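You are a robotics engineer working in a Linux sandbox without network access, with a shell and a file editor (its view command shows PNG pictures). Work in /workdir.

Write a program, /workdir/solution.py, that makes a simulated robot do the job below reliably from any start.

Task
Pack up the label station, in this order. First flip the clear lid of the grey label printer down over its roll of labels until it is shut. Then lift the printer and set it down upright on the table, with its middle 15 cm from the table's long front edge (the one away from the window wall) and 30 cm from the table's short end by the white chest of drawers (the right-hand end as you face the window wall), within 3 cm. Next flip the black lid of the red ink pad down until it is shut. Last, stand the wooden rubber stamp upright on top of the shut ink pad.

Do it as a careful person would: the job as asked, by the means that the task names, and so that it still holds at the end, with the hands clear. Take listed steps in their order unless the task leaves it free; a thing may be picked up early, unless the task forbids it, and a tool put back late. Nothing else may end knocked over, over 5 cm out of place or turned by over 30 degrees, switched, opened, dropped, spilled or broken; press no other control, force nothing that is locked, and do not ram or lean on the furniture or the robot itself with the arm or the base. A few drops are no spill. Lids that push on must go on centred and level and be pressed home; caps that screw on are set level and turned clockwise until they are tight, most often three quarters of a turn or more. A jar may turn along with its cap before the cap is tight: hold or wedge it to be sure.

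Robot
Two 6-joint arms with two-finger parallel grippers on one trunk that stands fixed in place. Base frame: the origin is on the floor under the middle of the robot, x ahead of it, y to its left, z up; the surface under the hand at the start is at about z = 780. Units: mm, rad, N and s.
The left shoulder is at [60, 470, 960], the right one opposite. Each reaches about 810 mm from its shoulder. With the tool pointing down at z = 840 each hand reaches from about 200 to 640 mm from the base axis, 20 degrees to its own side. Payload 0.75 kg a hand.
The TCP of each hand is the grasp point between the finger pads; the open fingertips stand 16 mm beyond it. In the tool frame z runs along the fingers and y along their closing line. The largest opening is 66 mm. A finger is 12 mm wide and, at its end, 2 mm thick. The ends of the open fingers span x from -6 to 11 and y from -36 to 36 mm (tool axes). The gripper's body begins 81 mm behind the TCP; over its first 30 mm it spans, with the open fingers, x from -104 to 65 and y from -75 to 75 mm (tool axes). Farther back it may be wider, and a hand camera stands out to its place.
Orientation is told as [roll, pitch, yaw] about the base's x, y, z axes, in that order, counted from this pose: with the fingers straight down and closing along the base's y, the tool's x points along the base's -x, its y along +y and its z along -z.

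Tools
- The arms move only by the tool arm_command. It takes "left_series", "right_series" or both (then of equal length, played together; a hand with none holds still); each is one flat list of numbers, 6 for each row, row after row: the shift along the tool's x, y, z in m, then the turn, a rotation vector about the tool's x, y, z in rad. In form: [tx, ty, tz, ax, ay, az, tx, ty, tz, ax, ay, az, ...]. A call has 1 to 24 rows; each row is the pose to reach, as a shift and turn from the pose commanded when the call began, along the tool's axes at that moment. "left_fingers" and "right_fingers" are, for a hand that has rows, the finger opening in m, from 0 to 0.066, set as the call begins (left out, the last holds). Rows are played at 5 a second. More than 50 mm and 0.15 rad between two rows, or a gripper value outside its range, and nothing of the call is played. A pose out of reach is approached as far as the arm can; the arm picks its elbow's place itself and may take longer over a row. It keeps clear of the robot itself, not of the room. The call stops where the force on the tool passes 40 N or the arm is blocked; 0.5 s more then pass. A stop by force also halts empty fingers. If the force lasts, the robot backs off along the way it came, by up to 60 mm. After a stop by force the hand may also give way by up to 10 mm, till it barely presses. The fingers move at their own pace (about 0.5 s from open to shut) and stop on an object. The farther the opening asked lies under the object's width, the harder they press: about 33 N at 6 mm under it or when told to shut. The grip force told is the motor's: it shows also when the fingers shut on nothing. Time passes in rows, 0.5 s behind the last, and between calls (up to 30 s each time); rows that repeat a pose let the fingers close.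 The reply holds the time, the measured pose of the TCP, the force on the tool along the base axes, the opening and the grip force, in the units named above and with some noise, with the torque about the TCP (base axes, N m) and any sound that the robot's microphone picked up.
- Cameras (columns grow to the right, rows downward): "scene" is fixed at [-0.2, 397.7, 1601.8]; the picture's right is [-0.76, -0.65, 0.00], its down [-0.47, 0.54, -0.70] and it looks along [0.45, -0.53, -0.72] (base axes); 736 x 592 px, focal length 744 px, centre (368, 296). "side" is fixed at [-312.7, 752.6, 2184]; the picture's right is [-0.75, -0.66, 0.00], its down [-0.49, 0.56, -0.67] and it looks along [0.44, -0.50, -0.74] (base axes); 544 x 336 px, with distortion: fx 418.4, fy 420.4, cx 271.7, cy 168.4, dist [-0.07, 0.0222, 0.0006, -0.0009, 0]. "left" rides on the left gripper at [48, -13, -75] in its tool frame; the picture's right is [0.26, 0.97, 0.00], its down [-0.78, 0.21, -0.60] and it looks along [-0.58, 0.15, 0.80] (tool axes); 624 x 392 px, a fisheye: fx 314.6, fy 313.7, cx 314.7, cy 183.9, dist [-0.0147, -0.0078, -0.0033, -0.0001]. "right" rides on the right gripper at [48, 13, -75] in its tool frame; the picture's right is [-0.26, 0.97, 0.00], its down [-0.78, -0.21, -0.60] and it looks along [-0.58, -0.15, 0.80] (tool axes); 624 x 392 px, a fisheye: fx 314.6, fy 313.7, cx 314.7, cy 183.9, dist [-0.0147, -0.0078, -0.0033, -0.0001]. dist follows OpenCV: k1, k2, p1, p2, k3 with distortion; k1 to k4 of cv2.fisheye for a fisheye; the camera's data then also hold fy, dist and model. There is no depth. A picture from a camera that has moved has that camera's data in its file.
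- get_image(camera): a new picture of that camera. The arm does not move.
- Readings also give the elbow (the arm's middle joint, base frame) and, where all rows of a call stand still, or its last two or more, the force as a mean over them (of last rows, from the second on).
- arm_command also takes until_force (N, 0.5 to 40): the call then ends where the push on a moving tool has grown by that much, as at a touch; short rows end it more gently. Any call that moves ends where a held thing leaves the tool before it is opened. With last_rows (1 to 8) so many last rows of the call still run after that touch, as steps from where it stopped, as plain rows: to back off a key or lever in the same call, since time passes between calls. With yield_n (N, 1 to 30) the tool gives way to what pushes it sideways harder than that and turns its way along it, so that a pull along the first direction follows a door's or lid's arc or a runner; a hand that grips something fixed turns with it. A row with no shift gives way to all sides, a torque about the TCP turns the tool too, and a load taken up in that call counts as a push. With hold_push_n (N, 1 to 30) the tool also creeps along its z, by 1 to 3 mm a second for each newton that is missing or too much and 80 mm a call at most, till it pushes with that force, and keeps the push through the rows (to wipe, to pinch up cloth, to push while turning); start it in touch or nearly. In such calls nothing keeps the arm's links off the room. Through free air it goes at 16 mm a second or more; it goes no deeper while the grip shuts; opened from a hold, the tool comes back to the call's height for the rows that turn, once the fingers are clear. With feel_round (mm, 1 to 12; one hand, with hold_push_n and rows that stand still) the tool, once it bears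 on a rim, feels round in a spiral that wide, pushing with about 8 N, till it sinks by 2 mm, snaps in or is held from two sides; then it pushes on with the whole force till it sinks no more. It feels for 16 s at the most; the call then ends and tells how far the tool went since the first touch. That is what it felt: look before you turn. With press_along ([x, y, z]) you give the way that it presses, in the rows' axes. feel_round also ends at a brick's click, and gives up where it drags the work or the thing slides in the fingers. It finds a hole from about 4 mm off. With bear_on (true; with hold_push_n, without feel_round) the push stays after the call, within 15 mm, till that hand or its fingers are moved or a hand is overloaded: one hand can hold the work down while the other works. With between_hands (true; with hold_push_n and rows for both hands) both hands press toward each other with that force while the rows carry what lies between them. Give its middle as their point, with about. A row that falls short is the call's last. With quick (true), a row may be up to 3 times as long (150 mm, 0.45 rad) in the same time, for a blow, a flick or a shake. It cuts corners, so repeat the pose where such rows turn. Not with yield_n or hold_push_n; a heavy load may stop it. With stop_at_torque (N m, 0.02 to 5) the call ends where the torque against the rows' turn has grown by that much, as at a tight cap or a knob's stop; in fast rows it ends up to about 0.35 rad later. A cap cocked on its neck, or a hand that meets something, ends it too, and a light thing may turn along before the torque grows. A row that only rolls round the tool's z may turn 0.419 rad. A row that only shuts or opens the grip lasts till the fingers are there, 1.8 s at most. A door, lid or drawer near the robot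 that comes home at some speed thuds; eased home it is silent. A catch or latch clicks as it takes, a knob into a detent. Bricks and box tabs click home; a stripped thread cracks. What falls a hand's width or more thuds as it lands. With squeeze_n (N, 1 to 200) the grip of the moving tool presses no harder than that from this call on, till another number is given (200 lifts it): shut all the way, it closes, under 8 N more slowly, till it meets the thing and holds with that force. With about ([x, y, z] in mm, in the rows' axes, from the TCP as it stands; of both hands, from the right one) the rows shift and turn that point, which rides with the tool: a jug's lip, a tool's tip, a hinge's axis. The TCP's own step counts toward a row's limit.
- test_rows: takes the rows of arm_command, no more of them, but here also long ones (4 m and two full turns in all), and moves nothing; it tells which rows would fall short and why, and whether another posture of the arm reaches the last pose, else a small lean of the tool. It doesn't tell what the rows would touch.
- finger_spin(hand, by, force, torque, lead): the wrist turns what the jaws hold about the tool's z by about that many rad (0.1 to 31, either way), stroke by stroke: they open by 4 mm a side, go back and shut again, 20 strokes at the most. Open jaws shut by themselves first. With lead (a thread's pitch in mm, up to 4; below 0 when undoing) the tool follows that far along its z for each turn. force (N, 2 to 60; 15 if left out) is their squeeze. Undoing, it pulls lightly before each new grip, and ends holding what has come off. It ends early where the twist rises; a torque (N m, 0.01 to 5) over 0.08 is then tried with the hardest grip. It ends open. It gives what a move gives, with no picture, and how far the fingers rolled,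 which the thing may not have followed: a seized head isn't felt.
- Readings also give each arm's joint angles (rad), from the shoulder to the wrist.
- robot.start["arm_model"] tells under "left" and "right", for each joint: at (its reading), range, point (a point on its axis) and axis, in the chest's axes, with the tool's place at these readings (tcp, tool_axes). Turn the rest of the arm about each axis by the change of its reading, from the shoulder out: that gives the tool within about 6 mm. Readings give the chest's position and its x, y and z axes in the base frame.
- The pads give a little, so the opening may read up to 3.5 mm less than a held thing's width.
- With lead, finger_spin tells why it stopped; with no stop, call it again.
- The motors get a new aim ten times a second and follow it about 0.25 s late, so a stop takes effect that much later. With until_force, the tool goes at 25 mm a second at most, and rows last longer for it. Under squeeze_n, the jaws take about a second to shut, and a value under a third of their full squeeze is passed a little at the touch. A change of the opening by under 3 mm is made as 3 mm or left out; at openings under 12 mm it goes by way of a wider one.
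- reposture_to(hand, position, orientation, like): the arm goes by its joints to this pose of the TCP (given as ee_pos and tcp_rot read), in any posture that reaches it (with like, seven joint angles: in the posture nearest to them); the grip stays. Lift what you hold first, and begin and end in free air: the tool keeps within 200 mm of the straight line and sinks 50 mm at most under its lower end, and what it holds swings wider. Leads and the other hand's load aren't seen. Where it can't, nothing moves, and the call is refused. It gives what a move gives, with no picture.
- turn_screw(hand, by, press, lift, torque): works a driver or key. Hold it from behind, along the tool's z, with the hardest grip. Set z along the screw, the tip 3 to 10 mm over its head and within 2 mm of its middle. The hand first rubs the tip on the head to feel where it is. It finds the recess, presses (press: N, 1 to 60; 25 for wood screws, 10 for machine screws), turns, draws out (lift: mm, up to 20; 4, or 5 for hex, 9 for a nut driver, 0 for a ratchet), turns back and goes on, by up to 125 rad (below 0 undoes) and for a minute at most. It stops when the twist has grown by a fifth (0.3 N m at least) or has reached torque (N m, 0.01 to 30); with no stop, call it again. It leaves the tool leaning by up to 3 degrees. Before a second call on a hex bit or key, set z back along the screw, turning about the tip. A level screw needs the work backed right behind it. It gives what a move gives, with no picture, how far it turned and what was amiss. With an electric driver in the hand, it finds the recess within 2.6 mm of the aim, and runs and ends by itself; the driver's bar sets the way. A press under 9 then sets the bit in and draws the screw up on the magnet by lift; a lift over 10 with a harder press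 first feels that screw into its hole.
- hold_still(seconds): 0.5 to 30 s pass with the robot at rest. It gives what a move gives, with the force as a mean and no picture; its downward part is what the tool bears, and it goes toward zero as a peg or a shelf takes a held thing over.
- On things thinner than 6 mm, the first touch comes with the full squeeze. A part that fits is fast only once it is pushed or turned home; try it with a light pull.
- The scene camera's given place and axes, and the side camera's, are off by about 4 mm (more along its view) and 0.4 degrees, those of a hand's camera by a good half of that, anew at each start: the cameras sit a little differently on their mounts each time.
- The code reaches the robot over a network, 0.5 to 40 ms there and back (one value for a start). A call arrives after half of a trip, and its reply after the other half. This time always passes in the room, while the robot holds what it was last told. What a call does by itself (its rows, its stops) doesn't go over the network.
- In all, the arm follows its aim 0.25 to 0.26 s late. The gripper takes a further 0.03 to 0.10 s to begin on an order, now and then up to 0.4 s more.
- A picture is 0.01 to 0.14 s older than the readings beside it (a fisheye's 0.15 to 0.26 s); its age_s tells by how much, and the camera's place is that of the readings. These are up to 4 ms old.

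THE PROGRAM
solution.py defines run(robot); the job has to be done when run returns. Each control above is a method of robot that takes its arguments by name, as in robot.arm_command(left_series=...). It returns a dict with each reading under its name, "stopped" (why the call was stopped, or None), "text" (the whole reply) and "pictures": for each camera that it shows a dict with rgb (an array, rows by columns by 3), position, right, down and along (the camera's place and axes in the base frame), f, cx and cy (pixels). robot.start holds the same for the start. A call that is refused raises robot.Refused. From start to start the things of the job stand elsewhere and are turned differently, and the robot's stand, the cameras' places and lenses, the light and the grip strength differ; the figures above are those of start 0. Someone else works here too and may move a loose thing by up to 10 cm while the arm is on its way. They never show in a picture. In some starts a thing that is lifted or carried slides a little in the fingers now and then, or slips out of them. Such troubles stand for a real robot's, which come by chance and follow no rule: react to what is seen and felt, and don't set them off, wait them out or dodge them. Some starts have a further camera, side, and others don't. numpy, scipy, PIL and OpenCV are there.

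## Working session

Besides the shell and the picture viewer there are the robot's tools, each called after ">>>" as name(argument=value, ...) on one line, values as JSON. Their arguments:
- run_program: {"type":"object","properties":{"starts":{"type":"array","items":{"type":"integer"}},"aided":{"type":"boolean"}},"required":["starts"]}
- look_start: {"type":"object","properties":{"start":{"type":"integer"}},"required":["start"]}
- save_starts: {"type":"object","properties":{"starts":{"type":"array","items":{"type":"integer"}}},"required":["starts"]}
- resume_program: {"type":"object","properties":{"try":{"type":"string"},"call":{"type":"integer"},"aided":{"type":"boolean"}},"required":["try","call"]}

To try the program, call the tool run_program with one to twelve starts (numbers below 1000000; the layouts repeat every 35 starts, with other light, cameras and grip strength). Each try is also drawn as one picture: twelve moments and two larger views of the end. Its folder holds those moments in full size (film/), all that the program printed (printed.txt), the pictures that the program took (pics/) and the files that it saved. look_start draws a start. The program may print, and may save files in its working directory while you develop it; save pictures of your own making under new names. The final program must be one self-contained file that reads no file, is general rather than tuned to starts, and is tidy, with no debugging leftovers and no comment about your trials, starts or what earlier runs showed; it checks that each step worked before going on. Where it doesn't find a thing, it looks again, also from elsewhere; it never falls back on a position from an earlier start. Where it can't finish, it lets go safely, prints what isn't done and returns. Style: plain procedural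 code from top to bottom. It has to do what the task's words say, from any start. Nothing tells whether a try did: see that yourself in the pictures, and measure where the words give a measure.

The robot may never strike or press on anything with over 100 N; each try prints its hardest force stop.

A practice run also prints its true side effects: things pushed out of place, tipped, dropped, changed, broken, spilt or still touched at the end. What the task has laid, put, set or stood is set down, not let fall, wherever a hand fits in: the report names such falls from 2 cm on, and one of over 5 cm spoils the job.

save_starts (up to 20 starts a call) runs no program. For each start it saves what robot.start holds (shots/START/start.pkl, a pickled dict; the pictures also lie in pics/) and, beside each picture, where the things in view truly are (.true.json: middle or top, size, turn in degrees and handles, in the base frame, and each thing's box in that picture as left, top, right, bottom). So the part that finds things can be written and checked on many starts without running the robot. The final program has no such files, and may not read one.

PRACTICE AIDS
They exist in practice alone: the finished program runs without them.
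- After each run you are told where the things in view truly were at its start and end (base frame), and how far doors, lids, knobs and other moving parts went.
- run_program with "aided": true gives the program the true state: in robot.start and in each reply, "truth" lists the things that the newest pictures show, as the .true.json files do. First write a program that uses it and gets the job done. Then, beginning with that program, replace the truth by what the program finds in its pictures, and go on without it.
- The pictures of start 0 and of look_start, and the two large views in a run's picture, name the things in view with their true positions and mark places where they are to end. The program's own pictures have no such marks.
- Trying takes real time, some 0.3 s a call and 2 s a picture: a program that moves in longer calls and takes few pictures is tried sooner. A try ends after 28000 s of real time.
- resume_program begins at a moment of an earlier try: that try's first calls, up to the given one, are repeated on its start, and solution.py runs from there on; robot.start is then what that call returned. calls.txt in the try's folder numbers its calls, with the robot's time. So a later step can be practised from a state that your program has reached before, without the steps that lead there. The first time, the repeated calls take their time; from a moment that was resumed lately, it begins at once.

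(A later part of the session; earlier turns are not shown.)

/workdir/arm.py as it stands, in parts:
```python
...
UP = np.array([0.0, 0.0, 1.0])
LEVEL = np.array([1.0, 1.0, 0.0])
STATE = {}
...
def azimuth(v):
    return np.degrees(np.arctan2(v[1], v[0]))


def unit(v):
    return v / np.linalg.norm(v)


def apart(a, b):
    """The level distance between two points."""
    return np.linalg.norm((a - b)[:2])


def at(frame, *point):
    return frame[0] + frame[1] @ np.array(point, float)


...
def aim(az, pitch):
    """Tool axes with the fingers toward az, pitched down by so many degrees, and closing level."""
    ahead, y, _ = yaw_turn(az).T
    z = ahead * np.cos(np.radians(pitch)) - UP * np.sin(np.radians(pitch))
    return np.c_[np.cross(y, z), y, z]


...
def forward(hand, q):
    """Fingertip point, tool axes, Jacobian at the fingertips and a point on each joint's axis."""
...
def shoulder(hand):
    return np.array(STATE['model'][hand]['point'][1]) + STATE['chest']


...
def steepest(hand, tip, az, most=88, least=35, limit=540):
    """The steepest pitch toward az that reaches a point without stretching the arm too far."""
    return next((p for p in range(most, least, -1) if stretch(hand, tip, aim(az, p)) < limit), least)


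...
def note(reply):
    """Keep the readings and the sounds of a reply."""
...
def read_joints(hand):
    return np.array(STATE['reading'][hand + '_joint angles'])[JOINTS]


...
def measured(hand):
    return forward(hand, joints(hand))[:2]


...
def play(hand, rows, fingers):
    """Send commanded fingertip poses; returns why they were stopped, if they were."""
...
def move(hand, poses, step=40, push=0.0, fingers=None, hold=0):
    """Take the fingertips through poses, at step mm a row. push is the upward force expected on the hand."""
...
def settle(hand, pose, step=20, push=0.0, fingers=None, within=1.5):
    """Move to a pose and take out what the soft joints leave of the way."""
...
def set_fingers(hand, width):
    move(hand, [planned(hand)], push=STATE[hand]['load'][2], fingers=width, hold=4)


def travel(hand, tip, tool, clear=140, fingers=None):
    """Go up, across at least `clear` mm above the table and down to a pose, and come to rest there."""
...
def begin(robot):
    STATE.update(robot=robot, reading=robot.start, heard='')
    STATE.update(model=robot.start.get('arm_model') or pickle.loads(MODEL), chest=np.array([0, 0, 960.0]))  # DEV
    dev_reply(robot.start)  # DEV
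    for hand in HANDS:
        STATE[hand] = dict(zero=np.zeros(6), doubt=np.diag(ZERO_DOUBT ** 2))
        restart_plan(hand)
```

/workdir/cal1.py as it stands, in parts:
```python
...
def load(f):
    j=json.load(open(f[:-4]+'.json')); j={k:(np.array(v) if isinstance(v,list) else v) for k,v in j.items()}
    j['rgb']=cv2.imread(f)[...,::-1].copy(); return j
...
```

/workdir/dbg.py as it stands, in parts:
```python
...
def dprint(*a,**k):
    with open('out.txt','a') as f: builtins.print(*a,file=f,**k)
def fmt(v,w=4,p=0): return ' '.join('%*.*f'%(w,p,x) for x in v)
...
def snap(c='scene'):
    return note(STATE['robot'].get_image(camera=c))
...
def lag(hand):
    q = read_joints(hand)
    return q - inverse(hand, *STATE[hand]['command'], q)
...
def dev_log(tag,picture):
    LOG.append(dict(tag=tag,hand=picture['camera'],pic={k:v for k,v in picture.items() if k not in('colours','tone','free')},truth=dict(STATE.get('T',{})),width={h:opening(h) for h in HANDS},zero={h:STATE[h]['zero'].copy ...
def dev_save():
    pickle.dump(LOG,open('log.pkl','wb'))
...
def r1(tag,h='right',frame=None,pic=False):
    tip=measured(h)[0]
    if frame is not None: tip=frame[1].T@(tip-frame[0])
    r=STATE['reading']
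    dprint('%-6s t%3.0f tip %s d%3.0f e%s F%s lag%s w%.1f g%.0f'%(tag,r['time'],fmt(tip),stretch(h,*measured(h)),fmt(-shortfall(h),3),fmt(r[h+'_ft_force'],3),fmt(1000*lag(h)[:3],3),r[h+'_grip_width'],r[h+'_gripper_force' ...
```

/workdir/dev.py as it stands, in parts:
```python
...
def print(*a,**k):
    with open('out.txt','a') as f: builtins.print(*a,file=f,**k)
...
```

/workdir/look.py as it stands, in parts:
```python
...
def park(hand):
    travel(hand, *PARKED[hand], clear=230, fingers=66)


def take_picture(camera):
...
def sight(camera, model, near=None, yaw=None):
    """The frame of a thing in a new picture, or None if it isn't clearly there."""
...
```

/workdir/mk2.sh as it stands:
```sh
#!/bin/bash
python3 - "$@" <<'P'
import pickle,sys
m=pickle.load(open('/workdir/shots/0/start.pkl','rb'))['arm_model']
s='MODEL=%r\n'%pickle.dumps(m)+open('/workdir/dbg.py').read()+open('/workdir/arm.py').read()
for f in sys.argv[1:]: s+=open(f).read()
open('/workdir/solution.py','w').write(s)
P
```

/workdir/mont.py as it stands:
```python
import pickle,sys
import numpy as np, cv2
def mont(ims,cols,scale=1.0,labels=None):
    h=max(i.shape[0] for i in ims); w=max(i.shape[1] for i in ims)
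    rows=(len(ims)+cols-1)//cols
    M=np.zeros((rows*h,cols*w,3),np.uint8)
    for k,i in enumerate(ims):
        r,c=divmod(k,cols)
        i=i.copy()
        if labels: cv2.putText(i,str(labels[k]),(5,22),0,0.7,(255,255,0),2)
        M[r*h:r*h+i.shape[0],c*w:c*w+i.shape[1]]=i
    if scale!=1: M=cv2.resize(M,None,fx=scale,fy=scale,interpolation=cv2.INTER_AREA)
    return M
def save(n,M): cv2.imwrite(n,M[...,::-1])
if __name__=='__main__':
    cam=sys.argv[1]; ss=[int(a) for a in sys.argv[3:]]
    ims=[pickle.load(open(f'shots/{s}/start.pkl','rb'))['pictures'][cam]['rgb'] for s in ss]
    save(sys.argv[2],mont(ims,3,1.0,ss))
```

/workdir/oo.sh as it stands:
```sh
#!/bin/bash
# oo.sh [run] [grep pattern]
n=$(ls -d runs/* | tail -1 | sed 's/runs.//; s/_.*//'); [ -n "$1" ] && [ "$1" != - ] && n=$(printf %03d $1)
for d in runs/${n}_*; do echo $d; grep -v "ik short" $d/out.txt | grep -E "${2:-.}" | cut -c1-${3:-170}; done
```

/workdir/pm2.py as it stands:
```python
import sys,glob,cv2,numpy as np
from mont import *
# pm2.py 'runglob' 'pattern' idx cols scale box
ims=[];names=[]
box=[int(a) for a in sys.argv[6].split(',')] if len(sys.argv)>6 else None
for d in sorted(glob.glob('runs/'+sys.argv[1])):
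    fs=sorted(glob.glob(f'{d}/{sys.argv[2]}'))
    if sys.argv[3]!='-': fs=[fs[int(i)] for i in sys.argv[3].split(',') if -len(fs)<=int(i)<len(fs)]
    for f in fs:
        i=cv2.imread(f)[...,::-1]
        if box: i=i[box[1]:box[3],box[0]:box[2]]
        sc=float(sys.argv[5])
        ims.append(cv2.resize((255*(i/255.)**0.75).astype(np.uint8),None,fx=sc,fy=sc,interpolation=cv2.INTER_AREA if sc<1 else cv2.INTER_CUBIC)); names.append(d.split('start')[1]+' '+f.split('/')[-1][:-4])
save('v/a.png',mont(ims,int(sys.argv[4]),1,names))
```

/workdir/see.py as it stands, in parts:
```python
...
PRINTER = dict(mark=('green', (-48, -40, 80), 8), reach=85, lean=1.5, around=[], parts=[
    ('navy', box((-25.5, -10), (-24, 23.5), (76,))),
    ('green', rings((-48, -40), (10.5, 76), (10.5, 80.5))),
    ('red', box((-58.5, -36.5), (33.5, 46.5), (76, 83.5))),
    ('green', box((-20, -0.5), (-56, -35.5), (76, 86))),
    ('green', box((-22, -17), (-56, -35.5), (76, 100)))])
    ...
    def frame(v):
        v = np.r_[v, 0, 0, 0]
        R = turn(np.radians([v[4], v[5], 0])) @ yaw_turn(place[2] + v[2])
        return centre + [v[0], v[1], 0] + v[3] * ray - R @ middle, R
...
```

View /workdir/v/a.png

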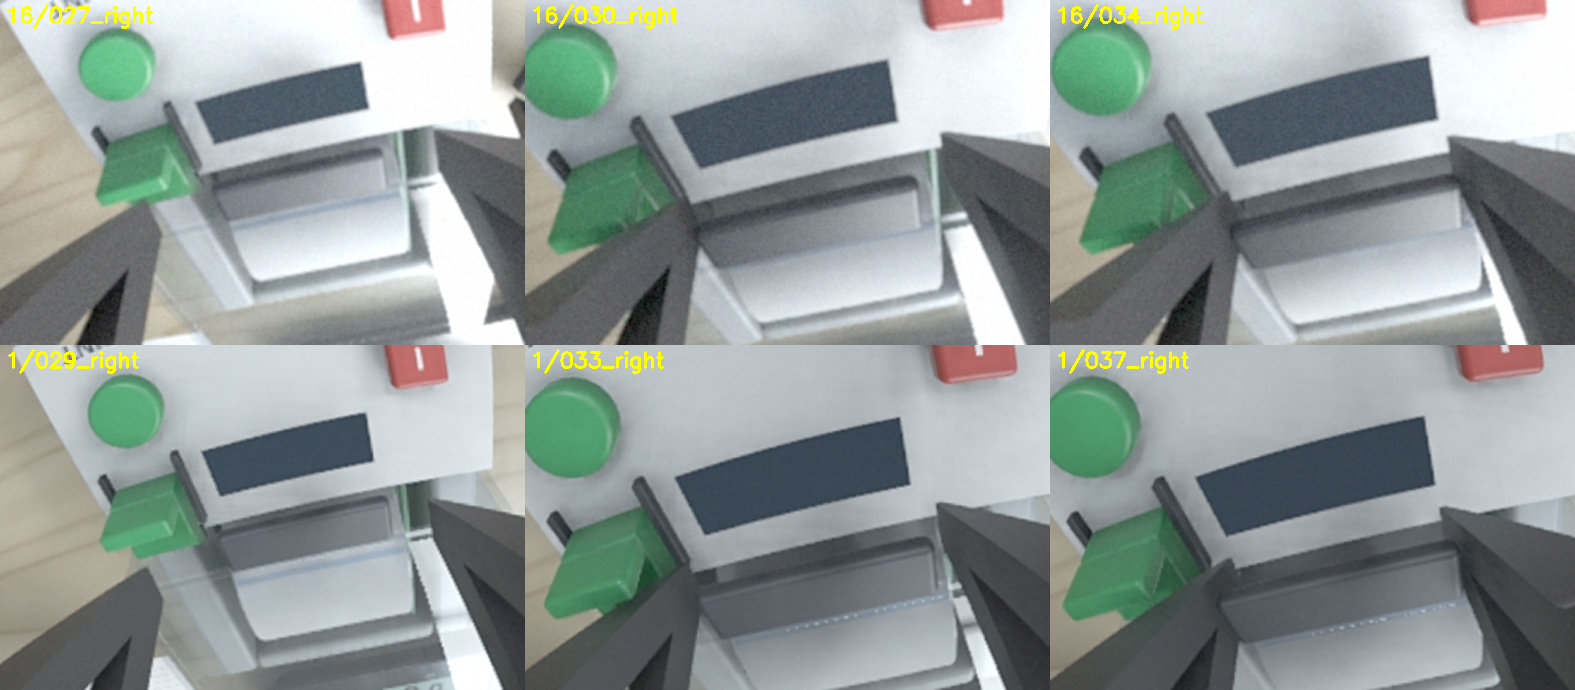

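```bash
cd /workdir; ls runs/033_start1; cat > t9.py <<'E'
HINGE = np.array([110.0, 0.0, 63.0])
WEIGHT=8.5
def yaw_of(f): return azimuth(f[1][:,0])
def view(f,x,y,z,az,most=84):
    tip=at(f,x,y,z); az+=yaw_of(f)
    return tip,aim(az,steepest('right',tip,az,most,55,548))
def shut(frame):
    H='right'
    P = lambda *o: at(frame, *(HINGE + o))
    az=yaw_of(frame)+64
    S=lambda tip:(tip,aim(az,steepest(H,tip,az,42,15,535)))
    press=frame[1]@aim(50, 55)
    STATE['heard']=''
    arc = [P(82 * -np.cos(a) + 40 * np.sin(a), -35, 82 * np.sin(a) + 40 * np.cos(a) + 5)
           for a in np.radians([100, 85, 70, 55, 40, 25, 10])]
    move(H,[S(P(-20,-140,110)),S(P(78, -110, 70)), S(P(78, -35, 70))], fingers=0); r1('behind',H,frame)
    move(H,[S(p) for p in arc] + [(P(-88, -15, 52), press)], step=15)
    for z,f in ((42,0),(38,0),(36,3),(36,6),(36,9),(36,12),(36,15)):
        move(H,[(P(-88, -15, z), press)], step=6, push=f)
        if 'click' in STATE['heard']: break
    r1('click%d'%f,H,frame)
    move(H,[(P(-88, -15, 70), press)])
def lagmove(H,ls,le,rows=4):
    q=read_joints(H); l0=lag(H); l1=l0.copy(); l1[1]=ls/1000; l1[2]=le/1000
    st=play(H,[forward(H,q-(l0+(l1-l0)*min(1,k/rows)))[:2] for k in range(1,rows+2)],None)
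    return 1000*(read_joints(H)-q)[1:3],st
def run(robot):
    begin(robot); H='right'
    park('left')
    f=sight('scene',PRINTER); y0=yaw_of(f)
    travel(H,*view(f,-60,0,175,0),clear=220); f=sight(H,PRINTER,f,y0)
    travel(H,*view(f,-65,-55,165,55)); f=sight(H,PRINTER,f,y0)
    shut(f)
    travel(H,*view(f,-45,0,150,0),fingers=66); f=sight(H,PRINTER,f)
    travel(H,np.array([350,-400,1020.]),aim(-130,90),clear=200); dev_log('corner',take_picture(H))
    travel(H,np.array([390,-430,1000.]),aim(-100,90),clear=200); dev_log('corner2',take_picture(H))
    pitch=79
    R=lambda: f[1]@aim(0,pitch)
    travel(H,at(f,-22,0,125),R(),clear=160); f=sight(H,PRINTER,f)
    settle(H,(at(f,-5,0.5,106),R()),10,fingers=58)
    move(H,[(at(f,-4,0.5,86),R())],4,hold=1); r1('down',H,f)
    move(H,[(at(f,-2,0,86),R())],2,fingers=52,hold=2)
    set_fingers(H,0); r1('shut',H,f)
    tip=at(f,-2,0,86); inw=unit((shoulder(H)-tip)*LEVEL)
    for k in range(5):
        q0=read_joints(H)
        move(H,[(tip+4*UP,R())],1.5,push=-WEIGHT)
        move(H,[(tip+36*UP,R())],4,push=-WEIGHT,hold=1); r1('up',H,f,1)
        o='r %.0f lift dq %s:'%(apart(measured(H)[0],shoulder(H)),fmt(1000*(read_joints(H)-q0)[1:3])); tot=0
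        for ls in (85,95,104):
            d,st=lagmove(H,ls,30); o+=' %d-> %s lag %s F%s;'%(ls,fmt(d,3),fmt(1000*lag(H)[1:3],3),fmt(STATE['reading'][H+'_ft_force'],3)); tot+=d[0]
            if st: o+='STOP'
            if st or tot<-8: break
        dprint(o)
        move(H,[(tip+10*UP,R())],4,push=-WEIGHT)
        move(H,[(tip,R())],1.5,hold=1)
        if tot<-8: break
        tip=tip+18*inw; move(H,[(tip,R())],4,hold=1)
    set_fingers(H,57)
    move(H,[(tip+40*UP,R())],8)
    dev_save()
E
./mk2.sh see.py look.py t9.py
```

```text
calls.txt
film
film.png
log.pkl
out.txt
pics
printed.txt
solution.py
```

>>> run_program(starts=[16,29,1,41,45], aided=true)

```text
start 16: the program ran to its end; ended at 135 s after 72 calls; force stops 6, the hardest at 40 N; side effects: none; picture: runs/034_start16/film.png
truly, at the start (base frame, mm): printer lid middle [563.0, -15.0, 890.0], turned to 105.0 degrees (shut 0.0, open 105.0); label printer middle [415.0, -15.0, 820.0], turned -90.0 degrees; sorting table top [756.0, 308.0, 780.0], turned -90.0 degrees; ink pad lid middle [498.0, 134.0, 822.0], turned to 100.3 degrees (shut 0.0, open 178.0); rubber stamp middle [396.0, 294.0, 819.0], turned 51.0 degrees; ink pad middle [457.0, 159.0, 787.0], turned -121.0 degrees; printer power switch middle [366.0, 25.0, 859.0], turned to -12.0 degrees (shut -12.0, open 12.0); print key middle [367.0, -55.0, 858.0], slid to -0.0 (shut 0.0, open 3.0); printer lid latch middle [402.0, -60.0, 864.0], slid to -0.0 (shut 0.0, open 6.0); label roll middle [459.0, -15.0, 828.0], turned 0.0 degrees
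truly, at the end (base frame, mm): printer lid middle [421.0, -72.0, 867.0], turned to 0.0 degrees (shut 0.0, open 105.0); label printer middle [367.0, -78.0, 818.0], turned -83.0 degrees; sorting table top [756.0, 308.0, 780.0], turned -90.0 degrees; ink pad lid middle [498.0, 134.0, 822.0], turned to 100.3 degrees (shut 0.0, open 178.0); rubber stamp middle [396.0, 294.0, 819.0], turned 51.0 degrees; ink pad middle [457.0, 159.0, 787.0], turned -121.0 degrees; printer lid latch middle [359.0, -125.0, 862.0], slid to -0.0 (shut 0.0, open 6.0); printer power switch middle [314.0, -44.0, 857.0], turned to -12.0 degrees (shut -12.0, open 12.0); print key middle [324.0, -124.0, 856.0], slid to -0.0 (shut 0.0, open 3.0); label roll middle [410.0, -73.0, 827.0], turned 6.0 degrees; parcel scale tare button middle [705.0, -51.0, 809.0], slid to -0.0 (shut 0.0, open 2.0); delivery card middle [680.0, -210.0, 780.0], turned -90.0 degrees
truly, parts that move: printer lid turns from 0 (shut) to 105 (open) degrees: 105 at the start, -0 to 105 on the way, 0 at the end; ink pad lid turns from 0 (shut) to 178 (open) degrees: 100.3 at the start, 100.3 to 100.3 on the way, 100.3 at the end; printer power switch turns from -12 (shut) to 12 (open) degrees: -12 at the start, -12 to -12 on the way, -12 at the end; print key slides from 0 (shut) to 3 (open) mm: -0 at the start, -0 to -0 on the way, -0 at the end; printer lid latch slides from 0 (shut) to 6 (open) mm: -0 at the start, -0 to 0.5 on the way, -0 at the end; parcel scale tare button slides from 0 (shut) to 2 (open) mm: -0 at the start, -0 to -0 on the way, -0 at the end

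start 29: the program ran to its end; ended at 123 s after 72 calls; force stops 7, the hardest at 40 N; side effects: none; picture: runs/034_start29/film.png
truly, at the start (base frame, mm): printer lid middle [613.0, -67.0, 890.0], turned to 105.0 degrees (shut 0.0, open 105.0); label printer middle [465.0, -67.0, 820.0], turned -90.0 degrees; sorting table top [706.0, 307.0, 780.0], turned -90.0 degrees; ink pad lid middle [447.0, 117.0, 822.0], turned to 100.3 degrees (shut 0.0, open 178.0); rubber stamp middle [329.0, 327.0, 819.0], turned -41.0 degrees; ink pad middle [460.0, 164.0, 787.0], turned 164.0 degrees; printer power switch middle [416.0, -27.0, 859.0], turned to -12.0 degrees (shut -12.0, open 12.0); print key middle [417.0, -107.0, 858.0], slid to -0.0 (shut 0.0, open 3.0); printer lid latch middle [452.0, -112.0, 864.0], slid to -0.0 (shut 0.0, open 6.0); label roll middle [509.0, -67.0, 828.0], turned 0.0 degrees; mailing bag middle [665.0, 291.0, 793.0], turned -164.0 degrees
truly, at the end (base frame, mm): printer lid middle [465.0, -102.0, 868.0], turned to -0.0 degrees (shut 0.0, open 105.0); label printer middle [410.0, -105.0, 820.0], turned -86.0 degrees; sorting table top [706.0, 307.0, 780.0], turned -90.0 degrees; ink pad lid middle [447.0, 117.0, 822.0], turned to 100.3 degrees (shut 0.0, open 178.0); rubber stamp middle [329.0, 327.0, 819.0], turned -41.0 degrees; ink pad middle [460.0, 164.0, 787.0], turned 164.0 degrees; printer lid latch middle [401.0, -151.0, 864.0], slid to -0.0 (shut 0.0, open 6.0); print key middle [365.0, -148.0, 858.0], slid to -0.0 (shut 0.0, open 3.0); printer power switch middle [359.0, -69.0, 859.0], turned to -12.0 degrees (shut -12.0, open 12.0); label roll middle [452.0, -102.0, 828.0], turned 4.0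 degrees; delivery card middle [630.0, -210.0, 780.0], turned -90.0 degrees; parcel scale tare button middle [655.0, -51.0, 809.0], slid to -0.0 (shut 0.0, open 2.0); parcel scale middle [770.0, 30.0, 794.0], turned -90.0 degrees
truly, parts that move: printer lid turns from 0 (shut) to 105 (open) degrees: 105 at the start, -0 to 105 on the way, -0 at the end; ink pad lid turns from 0 (shut) to 178 (open) degrees: 100.3 at the start, 100.3 to 100.3 on the way, 100.3 at the end; printer power switch turns from -12 (shut) to 12 (open) degrees: -12 at the start, -12 to -12 on the way, -12 at the end; print key slides from 0 (shut) to 3 (open) mm: -0 at the start, -0 to -0 on the way, -0 at the end; printer lid latch slides from 0 (shut) to 6 (open) mm: -0 at the start, -0 to 2.2 on the way, -0 at the end; parcel scale tare button slides from 0 (shut) to 2 (open) mm: -0 at the start, -0 to -0 on the way, -0 at the end; clear key slides from 0 (shut) to 3 (open) mm: -0 at the start, -0 to -0 on the way, -0 at the end; booking dial turns from -45 (shut) to 45 (open) degrees: 45 at the start, 45 to 45 on the way, 45 at the end

start 1: the program ran to its end; ended at 116 s after 70 calls; force stops 9, the hardest at 40 N; side effects: none; picture: runs/034_start1/film.png
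truly, at the start (base frame, mm): printer lid middle [582.0, -67.0, 890.0], turned to 105.0 degrees (shut 0.0, open 105.0); label printer middle [434.0, -67.0, 820.0], turned -90.0 degrees; sorting table top [706.0, 258.0, 780.0], turned -90.0 degrees; ink pad lid middle [358.0, 158.0, 822.0], turned to 100.3 degrees (shut 0.0, open 178.0); rubber stamp middle [522.0, 164.0, 819.0], turned -88.0 degrees; ink pad middle [383.0, 117.0, 787.0], turned 31.0 degrees; printer power switch middle [385.0, -27.0, 859.0], turned to -12.0 degrees (shut -12.0, open 12.0); print key middle [386.0, -107.0, 858.0], slid to -0.0 (shut 0.0, open 3.0); printer lid latch middle [421.0, -112.0, 864.0], slid to -0.0 (shut 0.0, open 6.0); label roll middle [478.0, -67.0, 828.0], turned 0.0 degrees; mailing bag middle [665.0, 241.0, 793.0], turned -164.0 degrees
truly, at the end (base frame, mm): printer lid middle [434.0, -113.0, 868.0], turned to 0.2 degrees (shut 0.0, open 105.0); label printer middle [380.0, -121.0, 820.0], turned -82.0 degrees; sorting table top [706.0, 258.0, 780.0], turned -90.0 degrees; ink pad lid middle [358.0, 158.0, 822.0], turned to 100.3 degrees (shut 0.0, open 178.0); rubber stamp middle [522.0, 164.0, 819.0], turned -88.0 degrees; ink pad middle [383.0, 117.0, 787.0], turned 31.0 degrees; printer lid latch middle [373.0, -167.0, 864.0], slid to -0.0 (shut 0.0, open 6.0); print key middle [338.0, -167.0, 858.0], slid to -0.0 (shut 0.0, open 3.0); printer power switch middle [327.0, -87.0, 859.0], turned to -12.0 degrees (shut -12.0, open 12.0); label roll middle [423.0, -115.0, 828.0], turned 8.0 degrees; parcel scale tare button middle [655.0, -101.0, 809.0], slid to -0.0 (shut 0.0, open 2.0); delivery card middle [630.0, -260.0, 780.0], turned -90.0 degrees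; parcel scale middle [770.0, -20.0, 794.0], turned -90.0 degrees
truly, parts that move: printer lid turns from 0 (shut) to 105 (open) degrees: 105 at the start, -0 to 105 on the way, 0.2 at the end; ink pad lid turns from 0 (shut) to 178 (open) degrees: 100.3 at the start, 100.3 to 100.3 on the way, 100.3 at the end; printer power switch turns from -12 (shut) to 12 (open) degrees: -12 at the start, -12 to -12 on the way, -12 at the end; print key slides from 0 (shut) to 3 (open) mm: -0 at the start, -0 to -0 on the way, -0 at the end; printer lid latch slides from 0 (shut) to 6 (open) mm: -0 at the start, -0 to 3.8 on the way, -0 at the end; parcel scale tare button slides from 0 (shut) to 2 (open) mm: -0 at the start, -0 to -0 on the way, -0 at the end; booking dial turns from -45 (shut) to 45 (open) degrees: 45 at the start, 45 to 45 on the way, 45 at the end

start 41: the program ran to its end; ended at 118 s after 71 calls; force stops 0; side effects: none; picture: runs/034_start41/film.png
truly, at the start (base frame, mm): printer lid middle [592.0, -71.0, 890.0], turned to 105.0 degrees (shut 0.0, open 105.0); label printer middle [444.0, -71.0, 820.0], turned -90.0 degrees; sorting table top [756.0, 257.0, 780.0], turned -90.0 degrees; ink pad lid middle [472.0, 38.0, 822.0], turned to 100.3 degrees (shut 0.0, open 178.0); rubber stamp middle [524.0, 258.0, 819.0], turned -112.0 degrees; ink pad middle [497.0, 79.0, 787.0], turned 149.0 degrees; printer power switch middle [395.0, -31.0, 859.0], turned to -12.0 degrees (shut -12.0, open 12.0); print key middle [396.0, -111.0, 858.0], slid to -0.0 (shut 0.0, open 3.0); printer lid latch middle [431.0, -116.0, 864.0], slid to -0.0 (shut 0.0, open 6.0); label roll middle [488.0, -71.0, 828.0], turned 0.0 degrees
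truly, at the end (base frame, mm): printer lid middle [449.0, -113.0, 868.0], turned to 0.2 degrees (shut 0.0, open 105.0); label printer middle [394.0, -117.0, 820.0], turned -86.0 degrees; sorting table top [756.0, 257.0, 780.0], turned -90.0 degrees; ink pad lid middle [462.0, 47.0, 784.0], turned to 178.0 degrees (shut 0.0, open 178.0); rubber stamp middle [524.0, 258.0, 819.0], turned -112.0 degrees; ink pad middle [492.0, 113.0, 787.0], turned 156.0 degrees; printer lid latch middle [385.0, -163.0, 864.0], slid to -0.0 (shut 0.0, open 6.0); print key middle [350.0, -161.0, 858.0], slid to -0.0 (shut 0.0, open 3.0); printer power switch middle [343.0, -81.0, 859.0], turned to -12.0 degrees (shut -12.0, open 12.0); label roll middle [450.0, -112.0, 828.0], turned -176.0 degrees; parcel scale tare button middle [705.0, -101.0, 809.0], slid to -0.0 (shut 0.0, open 2.0); delivery card middle [680.0, -260.0, 780.0], turned -90.0 degrees
truly, parts that move: printer lid turns from 0 (shut) to 105 (open) degrees: 105 at the start, -0 to 105 on the way, 0.2 at the end; ink pad lid turns from 0 (shut) to 178 (open) degrees: 100.3 at the start, 100.3 to 178 on the way, 178 at the end; printer power switch turns from -12 (shut) to 12 (open) degrees: -12 at the start, -12 to -12 on the way, -12 at the end; print key slides from 0 (shut) to 3 (open) mm: -0 at the start, -0 to -0 on the way, -0 at the end; printer lid latch slides from 0 (shut) to 6 (open) mm: -0 at the start, -0 to 3.3 on the way, -0 at the end; parcel scale tare button slides from 0 (shut) to 2 (open) mm: -0 at the start, -0 to -0 on the way, -0 at the end

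start 45: the program ran to its end; ended at 119 s after 72 calls; force stops 4, the hardest at 40 N; side effects: none; picture: runs/034_start45/film.png
truly, at the start (base frame, mm): printer lid middle [601.0, -96.0, 890.0], turned to 105.0 degrees (shut 0.0, open 105.0); label printer middle [453.0, -96.0, 820.0], turned -90.0 degrees; sorting table top [706.0, 307.0, 780.0], turned -90.0 degrees; ink pad lid middle [402.0, 122.0, 822.0], turned to 100.3 degrees (shut 0.0, open 178.0); rubber stamp middle [339.0, 363.0, 819.0], turned 53.0 degrees; ink pad middle [384.0, 167.0, 787.0], turned -158.0 degrees; print key middle [405.0, -136.0, 858.0], slid to -0.0 (shut 0.0, open 3.0); printer lid latch middle [440.0, -141.0, 864.0], slid to -0.0 (shut 0.0, open 6.0); printer power switch middle [404.0, -56.0, 859.0], turned to -12.0 degrees (shut -12.0, open 12.0); label roll middle [497.0, -96.0, 828.0], turned 0.0 degrees; delivery card middle [630.0, -210.0, 780.0], turned -90.0 degrees; parcel scale tare button middle [655.0, -51.0, 809.0], slid to -0.0 (shut 0.0, open 2.0)
truly, at the end (base frame, mm): printer lid middle [456.0, -138.0, 868.0], turned to 0.1 degrees (shut 0.0, open 105.0); label printer middle [401.0, -139.0, 820.0], turned -89.0 degrees; sorting table top [706.0, 307.0, 780.0], turned -90.0 degrees; ink pad lid middle [402.0, 122.0, 822.0], turned to 100.3 degrees (shut 0.0, open 178.0); rubber stamp middle [339.0, 363.0, 819.0], turned 53.0 degrees; ink pad middle [384.0, 167.0, 787.0], turned -158.0 degrees; printer lid latch middle [389.0, -184.0, 864.0], slid to -0.0 (shut 0.0, open 6.0); print key middle [353.0, -179.0, 858.0], slid to -0.0 (shut 0.0, open 3.0); printer power switch middle [352.0, -99.0, 859.0], turned to -12.0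 degrees (shut -12.0, open 12.0); label roll middle [444.0, -138.0, 828.0], turned 1.0 degrees; delivery card middle [630.0, -210.0, 780.0], turned -90.0 degrees; parcel scale tare button middle [655.0, -51.0, 809.0], slid to -0.0 (shut 0.0, open 2.0); parcel scale middle [770.0, 30.0, 794.0], turned -90.0 degrees
truly, parts that move: printer lid turns from 0 (shut) to 105 (open) degrees: 105 at the start, -0 to 105 on the way, 0.1 at the end; ink pad lid turns from 0 (shut) to 178 (open) degrees: 100.3 at the start, 100.3 to 100.3 on the way, 100.3 at the end; print key slides from 0 (shut) to 3 (open) mm: -0 at the start, -0 to -0 on the way, -0 at the end; printer lid latch slides from 0 (shut) to 6 (open) mm: -0 at the start, -0 to 0.3 on the way, -0 at the end; printer power switch turns from -12 (shut) to 12 (open) degrees: -12 at the start, -12 to -12 on the way, -12 at the end; parcel scale tare button slides from 0 (shut) to 2 (open) mm: -0 at the start, -0 to -0 on the way, -0 at the end; clear key slides from 0 (shut) to 3 (open) mm: -0 at the start, -0 to -0 on the way, -0 at the end; booking dial turns from -45 (shut) to 45 (open) degrees: 45 at the start, 45 to 45 on the way, 45 at the end
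```

```bash
cd /workdir; ./oo.sh - '^(r |behind|click|shut|up|  >> ..stop)' 200
```

```text
runs/034_start1
behind t 15 tip  194  -48  135 d534 e  7 -13   2 F-20 -13   4 lag-18  -4  14 w0.0 g21 
click0 t 21 tip   25  -16  106 d455 e  3  -1   5 F  1   2  10 lag -1  -2  -7 w0.0 g21 
shut   t 47 tip   -3   -0   88 d548 e -1  -0   2 F -7  -6   4 lag  5  11   5 w49.5 g28 
up     t 51 tip   -5   -1  105 d556 e -3  -2 -17 F 18  20 -23 lag  5 114  26 w49.5 g27  P  435  -64  836 yaw 7 tilt 4 FL,FR,RL,RR  20  22   8  11
  >> ['stopped in row 3 (right hand): the force on the tool passed its limit at 40 N (the readings are from after the']
r 562 lift dq    0  -61: 85->   2   7 lag   1  -1 F  3   2  -3;STOP
  >> ['stopped in row 9 (right hand): the force on the tool passed its limit at 40 N (the readings are from after the']
  >> ['stopped in row 8 (right hand): the arm was blocked; the commanded pose is now the measured one']
up     t 61 tip  -17   -9   98 d537 e -0  -0  -0 F  3   3   1 lag  1   0  -2 w49.5 g27  P  423  -74  828 yaw 7 tilt 4 FL,FR,RL,RR  13  15  -1   2
  >> ['stopped in row 5 (right hand): the force on the tool passed its limit at 40 N (the readings are from after the']
r 548 lift dq   -2  -33: 85->   2 -16 lag  87  14 F  7   8 -26; 95->  -2 -10 lag  93  20 F 13  14 -24; 104->   2  -6 lag   0  -4 F  2   2  -4;STOP
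  >> ['stopped in row 16 (right hand): the force on the tool passed its limit at 40 N (the readings are from after th']
  >> ['stopped in row 9 (right hand): the arm was blocked; the commanded pose is now the measured one']
up     t 77 tip  -31  -22  100 d522 e -0  -0  -0 F  2   2  -2 lag -1  -1  -0 w49.5 g28  P  411  -89  829 yaw 7 tilt 5 FL,FR,RL,RR  13  17  -0   3
r 529 lift dq    7  -51: 85->   2 -14 lag  87  16 F  9  10 -27; 95->  -2 -12 lag  93  18 F 18  20 -25; 104->   0 -12 lag 104  18 F 16  17 -30;
  >> ['stopped in row 2 (right hand): the force on the tool passed its limit at 40 N (the readings are from after the']
  >> ['stopped in row 8 (right hand): the arm was blocked; the commanded pose is now the measured one']
up     t 91 tip  -43  -30  100 d504 e -0  -0  -0 F  2   2  -3 lag -1   1  -2 w49.5 g27  P  400  -98  828 yaw 7 tilt 5 FL,FR,RL,RR  13  16  -2   1
r 515 lift dq    4  -46: 85->   1  -3 lag  86  27 F 11  13 -27; 95->  -1  -5 lag  94  25 F 16  18 -27; 104->   0  -7 lag 104  23 F 16  18 -29;
  >> ['stopped in row 2 (right hand): the force on the tool passed its limit at 40 N (the readings are from after the']
  >> ['stopped in row 8 (right hand): the force on the tool passed its limit at 40 N (the readings are from after the']
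up     t104 tip  -58  -42   99 d487 e -0  -0  -0 F  3   3  -4 lag  0   1  -1 w49.5 g27  P  388 -112  828 yaw 7 tilt 4 FL,FR,RL,RR  12  16  -1   3
  >> ['stopped in row 5 (right hand): the force on the tool passed its limit at 40 N (the readings are from after the']
r 496 lift dq    4  -42: 85->   0  -7 lag  85  23 F 13  14 -26; 95->   3 -12 lag   0  -1 F -0  -1  -5;STOP
  >> ['stopped in row 4 (right hand): the force on the tool passed its limit at 40 N (the readings are from after the']
runs/034_start16
behind t 15 tip  198  -48  142 d535 e 11 -13   9 F-10 -10   5 lag-23  -6   6 w0.0 g22 
click0 t 20 tip   25  -17  110 d469 e  3  -2   5 F  2   2   9 lag -1  -4   3 w0.0 g22 
shut   t 62 tip   -4   -1   91 d567 e -2  -1   5 F 10  17  12 lag  6   2   6 w49.6 g28 
up     t 65 tip   -4   -2  117 d576 e -2  -2  -5 F  6   7 -22 lag  4  94  31 w49.5 g28  P  413  -12  844 yaw 3 tilt 5 FL,FR,RL,RR  31  32  14  15
  >> ['stopped in row 4 (right hand): the force on the tool passed its limit at 40 N (the readings are from after the']
r 581 lift dq   -3  -84: 85->   0  -7 lag  85  23 F  4   7 -18; 95->   0  -7 lag  95  23 F 16  23 -15; 104->   0   7 lag   0   1 F  2   1  -4;STOP
up     t 78 tip  -13  -10  116 d562 e  1   3  -6 F 14  20 -26 lag  2 100  12 w49.4 g27  P  403  -21  842 yaw 4 tilt 7 FL,FR,RL,RR  32  33   7   9
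  >> ['stopped in row 4 (right hand): the force on the tool passed its limit at 40 N (the readings are from after the']
r 569 lift dq   -3  -77: 85->   0 -16 lag  85  14 F 14  20 -20; 95->   3 -10 lag  -1   2 F  1   1  -6;STOP
  >> ['stopped in row 23 (right hand): the force on the tool passed its limit at 40 N (the readings are from after th']
  >> ['stopped in row 9 (right hand): the force on the tool passed its limit at 40 N (the readings are from after the']
up     t 95 tip  -28  -26  110 d541 e -0  -0  -0 F  0  -1  -2 lag  1   0  -2 w49.6 g28  P  388  -39  836 yaw 4 tilt 9 FL,FR,RL,RR  28  29  -1   1
  >> ['stopped in row 5 (right hand): the force on the tool passed its limit at 40 N (the readings are from after the']
r 547 lift dq   -3  -56: 85->   0 -13 lag  85  17 F 13  19 -21; 95->  -2 -13 lag  93  17 F 10  15 -24; 104->   3 -15 lag   0  -1 F  0   2  -4;STOP
up     t110 tip  -37  -37  112 d529 e  1   2 -10 F 13  20 -29 lag  1 105   6 w49.6 g27  P  379  -52  838 yaw 5 tilt 10 FL,FR,RL,RR  31  34  -1   1
  >> ['stopped in row 5 (right hand): the force on the tool passed its limit at 40 N (the readings are from after the']
r 533 lift dq   -3  -65: 85->   0 -16 lag  85  14 F 10  15 -24; 95->  -2 -17 lag  93  13 F 11  15 -25; 104->   2 -19 lag   0   1 F  0   1  -5;STOP
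up     t126 tip  -50  -52  108 d510 e  1   1 -14 F 14  21 -30 lag  2 106  18 w49.6 g28  P  369  -67  833 yaw 5 tilt 7 FL,FR,RL,RR  21  25  -2   2
  >> ['stopped in row 1 (right hand): the arm was blocked; the commanded pose is now the measured one']
r 513 lift dq   -3  -53: 85->   0   2 lag   2  -2 F -0   2  -2;STOP
runs/034_start29
behind t 14 tip  194  -44  139 d540 e  6  -8   6 F-22 -12   4 lag-14  -4   6 w0.0 g25 
click3 t 21 tip   25  -17  102 d466 e  3  -2   3 F  5   3  15 lag  1 -11 -10 w0.0 g26 
shut   t 46 tip   -5   -1   91 d555 e -3  -1   5 F -1   2   5 lag  6  10   5 w49.4 g34 
up     t 50 tip   -6   -4  111 d563 e -4  -4 -11 F  8   9 -24 lag  5 110  24 w49.6 g33  P  456  -70  838 yaw 3 tilt 9 FL,FR,RL,RR  30  33  -0   2
r 569 lift dq   -1  -69: 85->   0 -15 lag  85  15 F -4  -4 -21; 95->  -2 -19 lag  93  11 F  8  10 -17; 104->   0 -28 lag 104   2 F 17  19 -15;
  >> ['stopped in row 2 (right hand): the force on the tool passed its limit at 40 N (the readings are from after the']
  >> ['stopped in row 2 (right hand): the force on the tool passed its limit at 40 N (the readings are from after the']
  >> ['stopped in row 9 (right hand): the arm was blocked; the commanded pose is now the measured one']
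up     t 63 tip  -16  -11  110 d549 e -0  -0  -0 F -0   1  -0 lag  1   0  -1 w49.6 g33  P  446  -78  836 yaw 3 tilt 9 FL,FR,RL,RR  29  30  -2  -0
  >> ['stopped in row 5 (right hand): the force on the tool passed its limit at 40 N (the readings are from after the']
r 556 lift dq   -2  -60: 85->   0  -5 lag  85  25 F  6   9 -25; 95->   0 -12 lag  95  18 F 16  17 -24; 104->   2  -7 lag   1  -2 F  2   3  -4;STOP
up     t 80 tip  -29  -23  110 d532 e -0   1 -12 F 14  17 -29 lag  0 104  16 w49.6 g33  P  434  -90  836 yaw 4 tilt 9 FL,FR,RL,RR  28  31  -2   0
  >> ['stopped in row 3 (right hand): the force on the tool passed its limit at 40 N (the readings are from after the']
r 539 lift dq   -2  -57: 85->   0  -2 lag   0   0 F -0   1  -1;STOP
  >> ['stopped in row 7 (right hand): the force on the tool passed its limit at 40 N (the readings are from after the']
up     t 91 tip  -44  -34  107 d514 e -1   1 -15 F 16  18 -30 lag  0 106  22 w49.6 g33  P  423 -103  831 yaw 3 tilt 6 FL,FR,RL,RR  20  21  -1  -0
r 520 lift dq   -2  -46: 85->  -2 -12 lag  83  18 F  7   7 -26; 95->  -1 -14 lag  94  16 F 21  24 -21; 104->   0 -14 lag 104  16 F 11  14 -28;
  >> ['stopped in row 3 (right hand): the force on the tool passed its limit at 40 N (the readings are from after the']
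up     t106 tip  -53  -46  110 d499 e  3   1 -12 F 15  18 -31 lag -4 105  10 w49.6 g34  P  413 -115  833 yaw 3 tilt 7 FL,FR,RL,RR  22  24  -1   2
r 505 lift dq   -3  -51: 85->   0 -15 lag  85  15 F 10  11 -26; 95->  -2 -30 lag  93  -0 F 11  12 -26; 104->   0 -25 lag 104   5 F 20  24 -24;
  >> ['stopped in row 2 (right hand): the force on the tool passed its limit at 40 N (the readings are from after the']
  >> ['stopped in row 20 (right hand): the held thing left the tool; the commanded pose is now the measured one']
runs/034_start41
behind t 16 tip  191  -46  136 d532 e  3 -10   3 F-17 -13   5 lag-14 -11  29 w0.0 g20 
click0 t 21 tip   22  -16  105 d451 e  0  -1   4 F  3   2  10 lag  3  -4   1 w0.0 g20 
shut   t 48 tip   -4   -2   89 d543 e -1  -2   3 F -9 -10   4 lag  5   3  16 w49.6 g26 
up     t 51 tip   -5   -2  110 d552 e -2  -2 -12 F  6   7 -24 lag  5 102  31 w49.7 g26  P  444  -68  839 yaw 4 tilt 3 FL,FR,RL,RR  22  24  13  14
r 558 lift dq   -5  -66: 85->   0  -2 lag  85  28 F 22  26 -13; 95->  -2  -2 lag  93  28 F  4   4 -22; 104->   0 -10 lag 104  20 F  4   6 -24;
up     t 65 tip  -18  -14  108 d535 e -3  -2 -14 F  7   7 -24 lag  4 108  25 w49.6 g26  P  432  -81  837 yaw 4 tilt 2 FL,FR,RL,RR  17  20  13  16
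r 540 lift dq   -4  -61: 85->  -2  -7 lag  83  23 F  3   5 -21; 95->  -1 -11 lag  94  19 F  3   3 -22; 104->   0 -12 lag 104  18 F  5   6 -25;
up     t 79 tip  -33  -25  104 d517 e -3  -2 -18 F  8  10 -26 lag  4 111  29 w49.7 g26  P  419  -95  834 yaw 4 tilt 2 FL,FR,RL,RR  14  18   9  12
r 521 lift dq   -3  -48: 85->  -2  -7 lag  83  23 F  5   4 -19; 95->  -2  -7 lag  93  23 F  4   7 -21; 104->   0  -7 lag 104  23 F 12  15 -23;
up     t 93 tip  -46  -37  104 d500 e -3  -2 -18 F 10  12 -28 lag  4 109  30 w49.7 g26  P  406 -108  832 yaw 4 tilt 2 FL,FR,RL,RR  14  16   6   9
r 503 lift dq   -5  -47: 85->  -2  -3 lag  83  27 F 11  15 -19; 95->   0  -4 lag  95  26 F 12  15 -21; 104->  -2  -9 lag 102  21 F 16  18 -22;
up     t107 tip  -58  -48  119 d484 e -2  -0  -3 F  0   0 -22 lag  5  80  24 w49.7 g26  P  394 -118  847 yaw 4 tilt 2 FL,FR,RL,RR  29  31  22  23
r 488 lift dq  -35  -49: 85->  -7  -7 lag  78  23 F  5   5 -19; 95-> -21  -2 lag  74  28 F  2   2 -20;
runs/034_start45
behind t 12 tip  188  -33  144 d536 e  0   2  11 F-20  -8   3 lag  2  -5   4 w0.0 g24 
click3 t 18 tip   21  -13  105 d439 e -1   2   6 F  4   2  10 lag  1 -19  -4 w0.0 g24 
shut   t 44 tip   -4    1   90 d530 e -2   1   4 F -6  -6   5 lag  6 -14  -5 w49.3 g33 
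up     t 48 tip   -4   -4  106 d537 e -2  -3 -16 F  8   8 -25 lag  0  90  16 w49.3 g33  P  447 -102  835 yaw 0 tilt 7 FL,FR,RL,RR  22  26   1   5
r 541 lift dq   -2  -54: 85->   0 -18 lag  85  12 F  5   6 -22; 95->   0 -24 lag  95   6 F  7   8 -23; 104->  -2 -23 lag 102   7 F 16  17 -22;
  >> ['stopped in row 2 (right hand): the force on the tool passed its limit at 40 N (the readings are from after the']
  >> ['stopped in row 7 (right hand): the arm was blocked; the commanded pose is now the measured one']
up     t 63 tip  -14  -10  102 d520 e -0  -0  -0 F  2   3   1 lag  1   0  -1 w49.5 g33  P  437 -109  829 yaw 1 tilt 5 FL,FR,RL,RR  14  17  -1   2
r 528 lift dq   -4  -32: 85->   0 -14 lag  85  16 F  6   8 -26; 95->   0 -14 lag  95  16 F  9  10 -26; 104->  -1 -12 lag 103  18 F 13  16 -27;
  >> ['stopped in row 2 (right hand): the force on the tool passed its limit at 40 N (the readings are from after the']
  >> ['stopped in row 9 (right hand): the arm was blocked; the commanded pose is now the measured one']
up     t 77 tip  -26  -22  106 d507 e -0  -0  -0 F  3   2  -4 lag  0  -1   0 w49.5 g33  P  424 -121  832 yaw 1 tilt 6 FL,FR,RL,RR  19  22  -0   3
r 512 lift dq    4  -60: 85->   2  -1 lag  87  29 F 12  14 -26; 95->  -2  -9 lag  93  21 F 12  13 -28; 104->   0 -12 lag 104  18 F 14  15 -29;
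  >> ['stopped in row 2 (right hand): the force on the tool passed its limit at 40 N (the readings are from after the']
up     t 91 tip  -38  -33  110 d491 e  2   5 -12 F 15  18 -31 lag  1 107   5 w49.5 g33  P  413 -132  837 yaw 2 tilt 5 FL,FR,RL,RR  21  25   6  10
r 495 lift dq   -5  -56: 85->  -2 -30 lag  83  -0 F 12  13 -24; 95->   0 -28 lag  95   2 F 12  14 -28; 104->   0 -29 lag 104   1 F 18  19 -28;
  >> ['stopped in row 2 (right hand): the force on the tool passed its limit at 40 N (the readings are from after the']
up     t110 tip  -49  -44  137 d474 e  4   7  15 F  0   0 -22 lag  2  51   2 w49.5 g33  P  402 -139  862 yaw 1 tilt 4 FL,FR,RL,RR  48  47  35  34
r 480 lift dq  -65  -49: 85-> -37 -26 lag  48   4 F  5   6 -18;
```

```bash
cd /workdir; python3 - <<'E'
import glob,json
for f in sorted(glob.glob('runs/034_start41/pics/*.true.json'))[:0]: print(f)
import pickle
for l in pickle.load(open('runs/034_start41/log.pkl','rb')):
    T=l['truth']; print(l['tag'],l['hand'],T['ink pad']['centre'],T['ink pad']['yaw'],T['ink pad lid']['now'])
E
python3 pm2.py '034_start41' 'film/*' 0,1,2,3 4 0.5; ls runs/034_start41/film | head -4; head -12 runs/034_start41/calls.txt | cut -c1-80
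```

```text
label printer green scene [497.0, 79.0, 787.0] 149.0 100.3
label printer green right [497.0, 79.0, 787.0] 149.0 100.3
label printer green right [497.0, 79.0, 787.0] 149.0 100.3
label printer green right [493.0, 101.0, 787.0] 153.0 124.7
corner right [493.0, 101.0, 787.0] 153.0 124.7
corner2 right [493.0, 101.0, 787.0] 153.0 124.7
label printer green right [493.0, 101.0, 787.0] 153.0 124.7
00_0s.png
01_9s.png
02_21s.png
03_38s.png
1 3.4 s arm_command
2 3.4 s get_image
3 8.8 s arm_command
4 8.8 s get_image
5 12.3 s arm_command
6 12.3 s get_image
7 15.7 s arm_command
8 19.6 s arm_command
9 20.6 s arm_command
10 21.3 s arm_command
11 22.3 s arm_command
12 25.4 s arm_command
```

View /workdir/v/a.png

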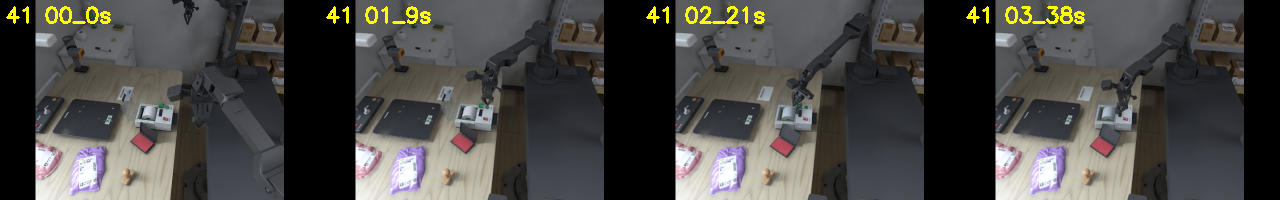

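```bash
cd /workdir; python3 - <<'E'
s=open('t9.py').read()
s=s[:s.index('def lagmove')]
s=s.replace("    move(H,[S(p) for p in arc] + [(P(-88, -15, 52), press)], step=15)\n","    pad('behind')\n    for pose in [S(p) for p in arc] + [(P(-88, -15, 52), press)]: move(H,[pose], step=15); pad('arc')\n")
s=s.replace("        if 'click' in","        pad('press')\n        if 'click' in")
s+='''
def pad(tag):
    snap(); T=STATE['T']; dprint(tag,STATE['reading']['time'],fmt(measured('right')[0]),fmt(measured('left')[0]),'pad',T['ink pad']['centre'],T['ink pad']['yaw'],T['ink pad lid']['now'],'pr',T['label printer']['centre'],T['printer lid']['now'])
def run(robot):
    begin(robot); H='right'
    park('left')
    for k in range(2): note(robot.hold_still(seconds=15)); pad('wait')
    f=sight('scene',PRINTER); y0=yaw_of(f)
    travel(H,*view(f,-60,0,175,0),clear=220); f=sight(H,PRINTER,f,y0); pad('v1')
    travel(H,*view(f,-65,-55,165,55)); f=sight(H,PRINTER,f,y0); pad('v2')
    shut(f); pad('up')
    travel(H,*view(f,-45,0,150,0),fingers=66); pad('v3'); snap(H)
'''
open('t10.py','w').write(s)
E
./mk2.sh see.py look.py t10.py
```

```text
(no output)
```

>>> run_program(starts=[41], aided=true)

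```text
start 41: the program ran to its end; ended at 61 s after 39 calls; force stops 0; side effects: none; picture: runs/035_start41/film.png
truly, at the start (base frame, mm): printer lid middle [592.0, -71.0, 890.0], turned to 105.0 degrees (shut 0.0, open 105.0); label printer middle [444.0, -71.0, 820.0], turned -90.0 degrees; sorting table top [756.0, 257.0, 780.0], turned -90.0 degrees; ink pad lid middle [472.0, 38.0, 822.0], turned to 100.3 degrees (shut 0.0, open 178.0); rubber stamp middle [524.0, 258.0, 819.0], turned -112.0 degrees; ink pad middle [497.0, 79.0, 787.0], turned 149.0 degrees; printer power switch middle [395.0, -31.0, 859.0], turned to -12.0 degrees (shut -12.0, open 12.0); print key middle [396.0, -111.0, 858.0], slid to -0.0 (shut 0.0, open 3.0); printer lid latch middle [431.0, -116.0, 864.0], slid to -0.0 (shut 0.0, open 6.0); label roll middle [488.0, -71.0, 828.0], turned 0.0 degrees
truly, at the end (base frame, mm): printer lid middle [502.0, -63.0, 868.0], turned to -0.0 degrees (shut 0.0, open 105.0); label printer middle [447.0, -67.0, 820.0], turned -86.0 degrees; sorting table top [756.0, 257.0, 780.0], turned -90.0 degrees; ink pad lid middle [465.0, 47.0, 814.0], turned to 124.7 degrees (shut 0.0, open 178.0); rubber stamp middle [524.0, 258.0, 819.0], turned -112.0 degrees; ink pad middle [493.0, 102.0, 787.0], turned 153.0 degrees; printer power switch middle [396.0, -30.0, 859.0], turned to -12.0 degrees (shut -12.0, open 12.0); print key middle [402.0, -110.0, 858.0], slid to -0.0 (shut 0.0, open 3.0); printer lid latch middle [437.0, -112.0, 864.0], slid to -0.0 (shut 0.0, open 6.0); label roll middle [490.0, -64.0, 828.0], turned 4.0 degrees; parcel scale tare button middle [705.0, -101.0, 809.0], slid to -0.0 (shut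 0.0, open 2.0); delivery card middle [680.0, -260.0, 780.0], turned -90.0 degrees; parcel scale middle [820.0, -20.0, 794.0], turned -90.0 degrees
truly, parts that move: printer lid turns from 0 (shut) to 105 (open) degrees: 105 at the start, -0 to 105 on the way, -0 at the end; ink pad lid turns from 0 (shut) to 178 (open) degrees: 100.3 at the start, 100.3 to 124.7 on the way, 124.7 at the end; printer power switch turns from -12 (shut) to 12 (open) degrees: -12 at the start, -12 to -12 on the way, -12 at the end; print key slides from 0 (shut) to 3 (open) mm: -0 at the start, -0 to -0 on the way, -0 at the end; printer lid latch slides from 0 (shut) to 6 (open) mm: -0 at the start, -0 to 2.5 on the way, -0 at the end; parcel scale tare button slides from 0 (shut) to 2 (open) mm: -0 at the start, -0 to -0 on the way, -0 at the end
```

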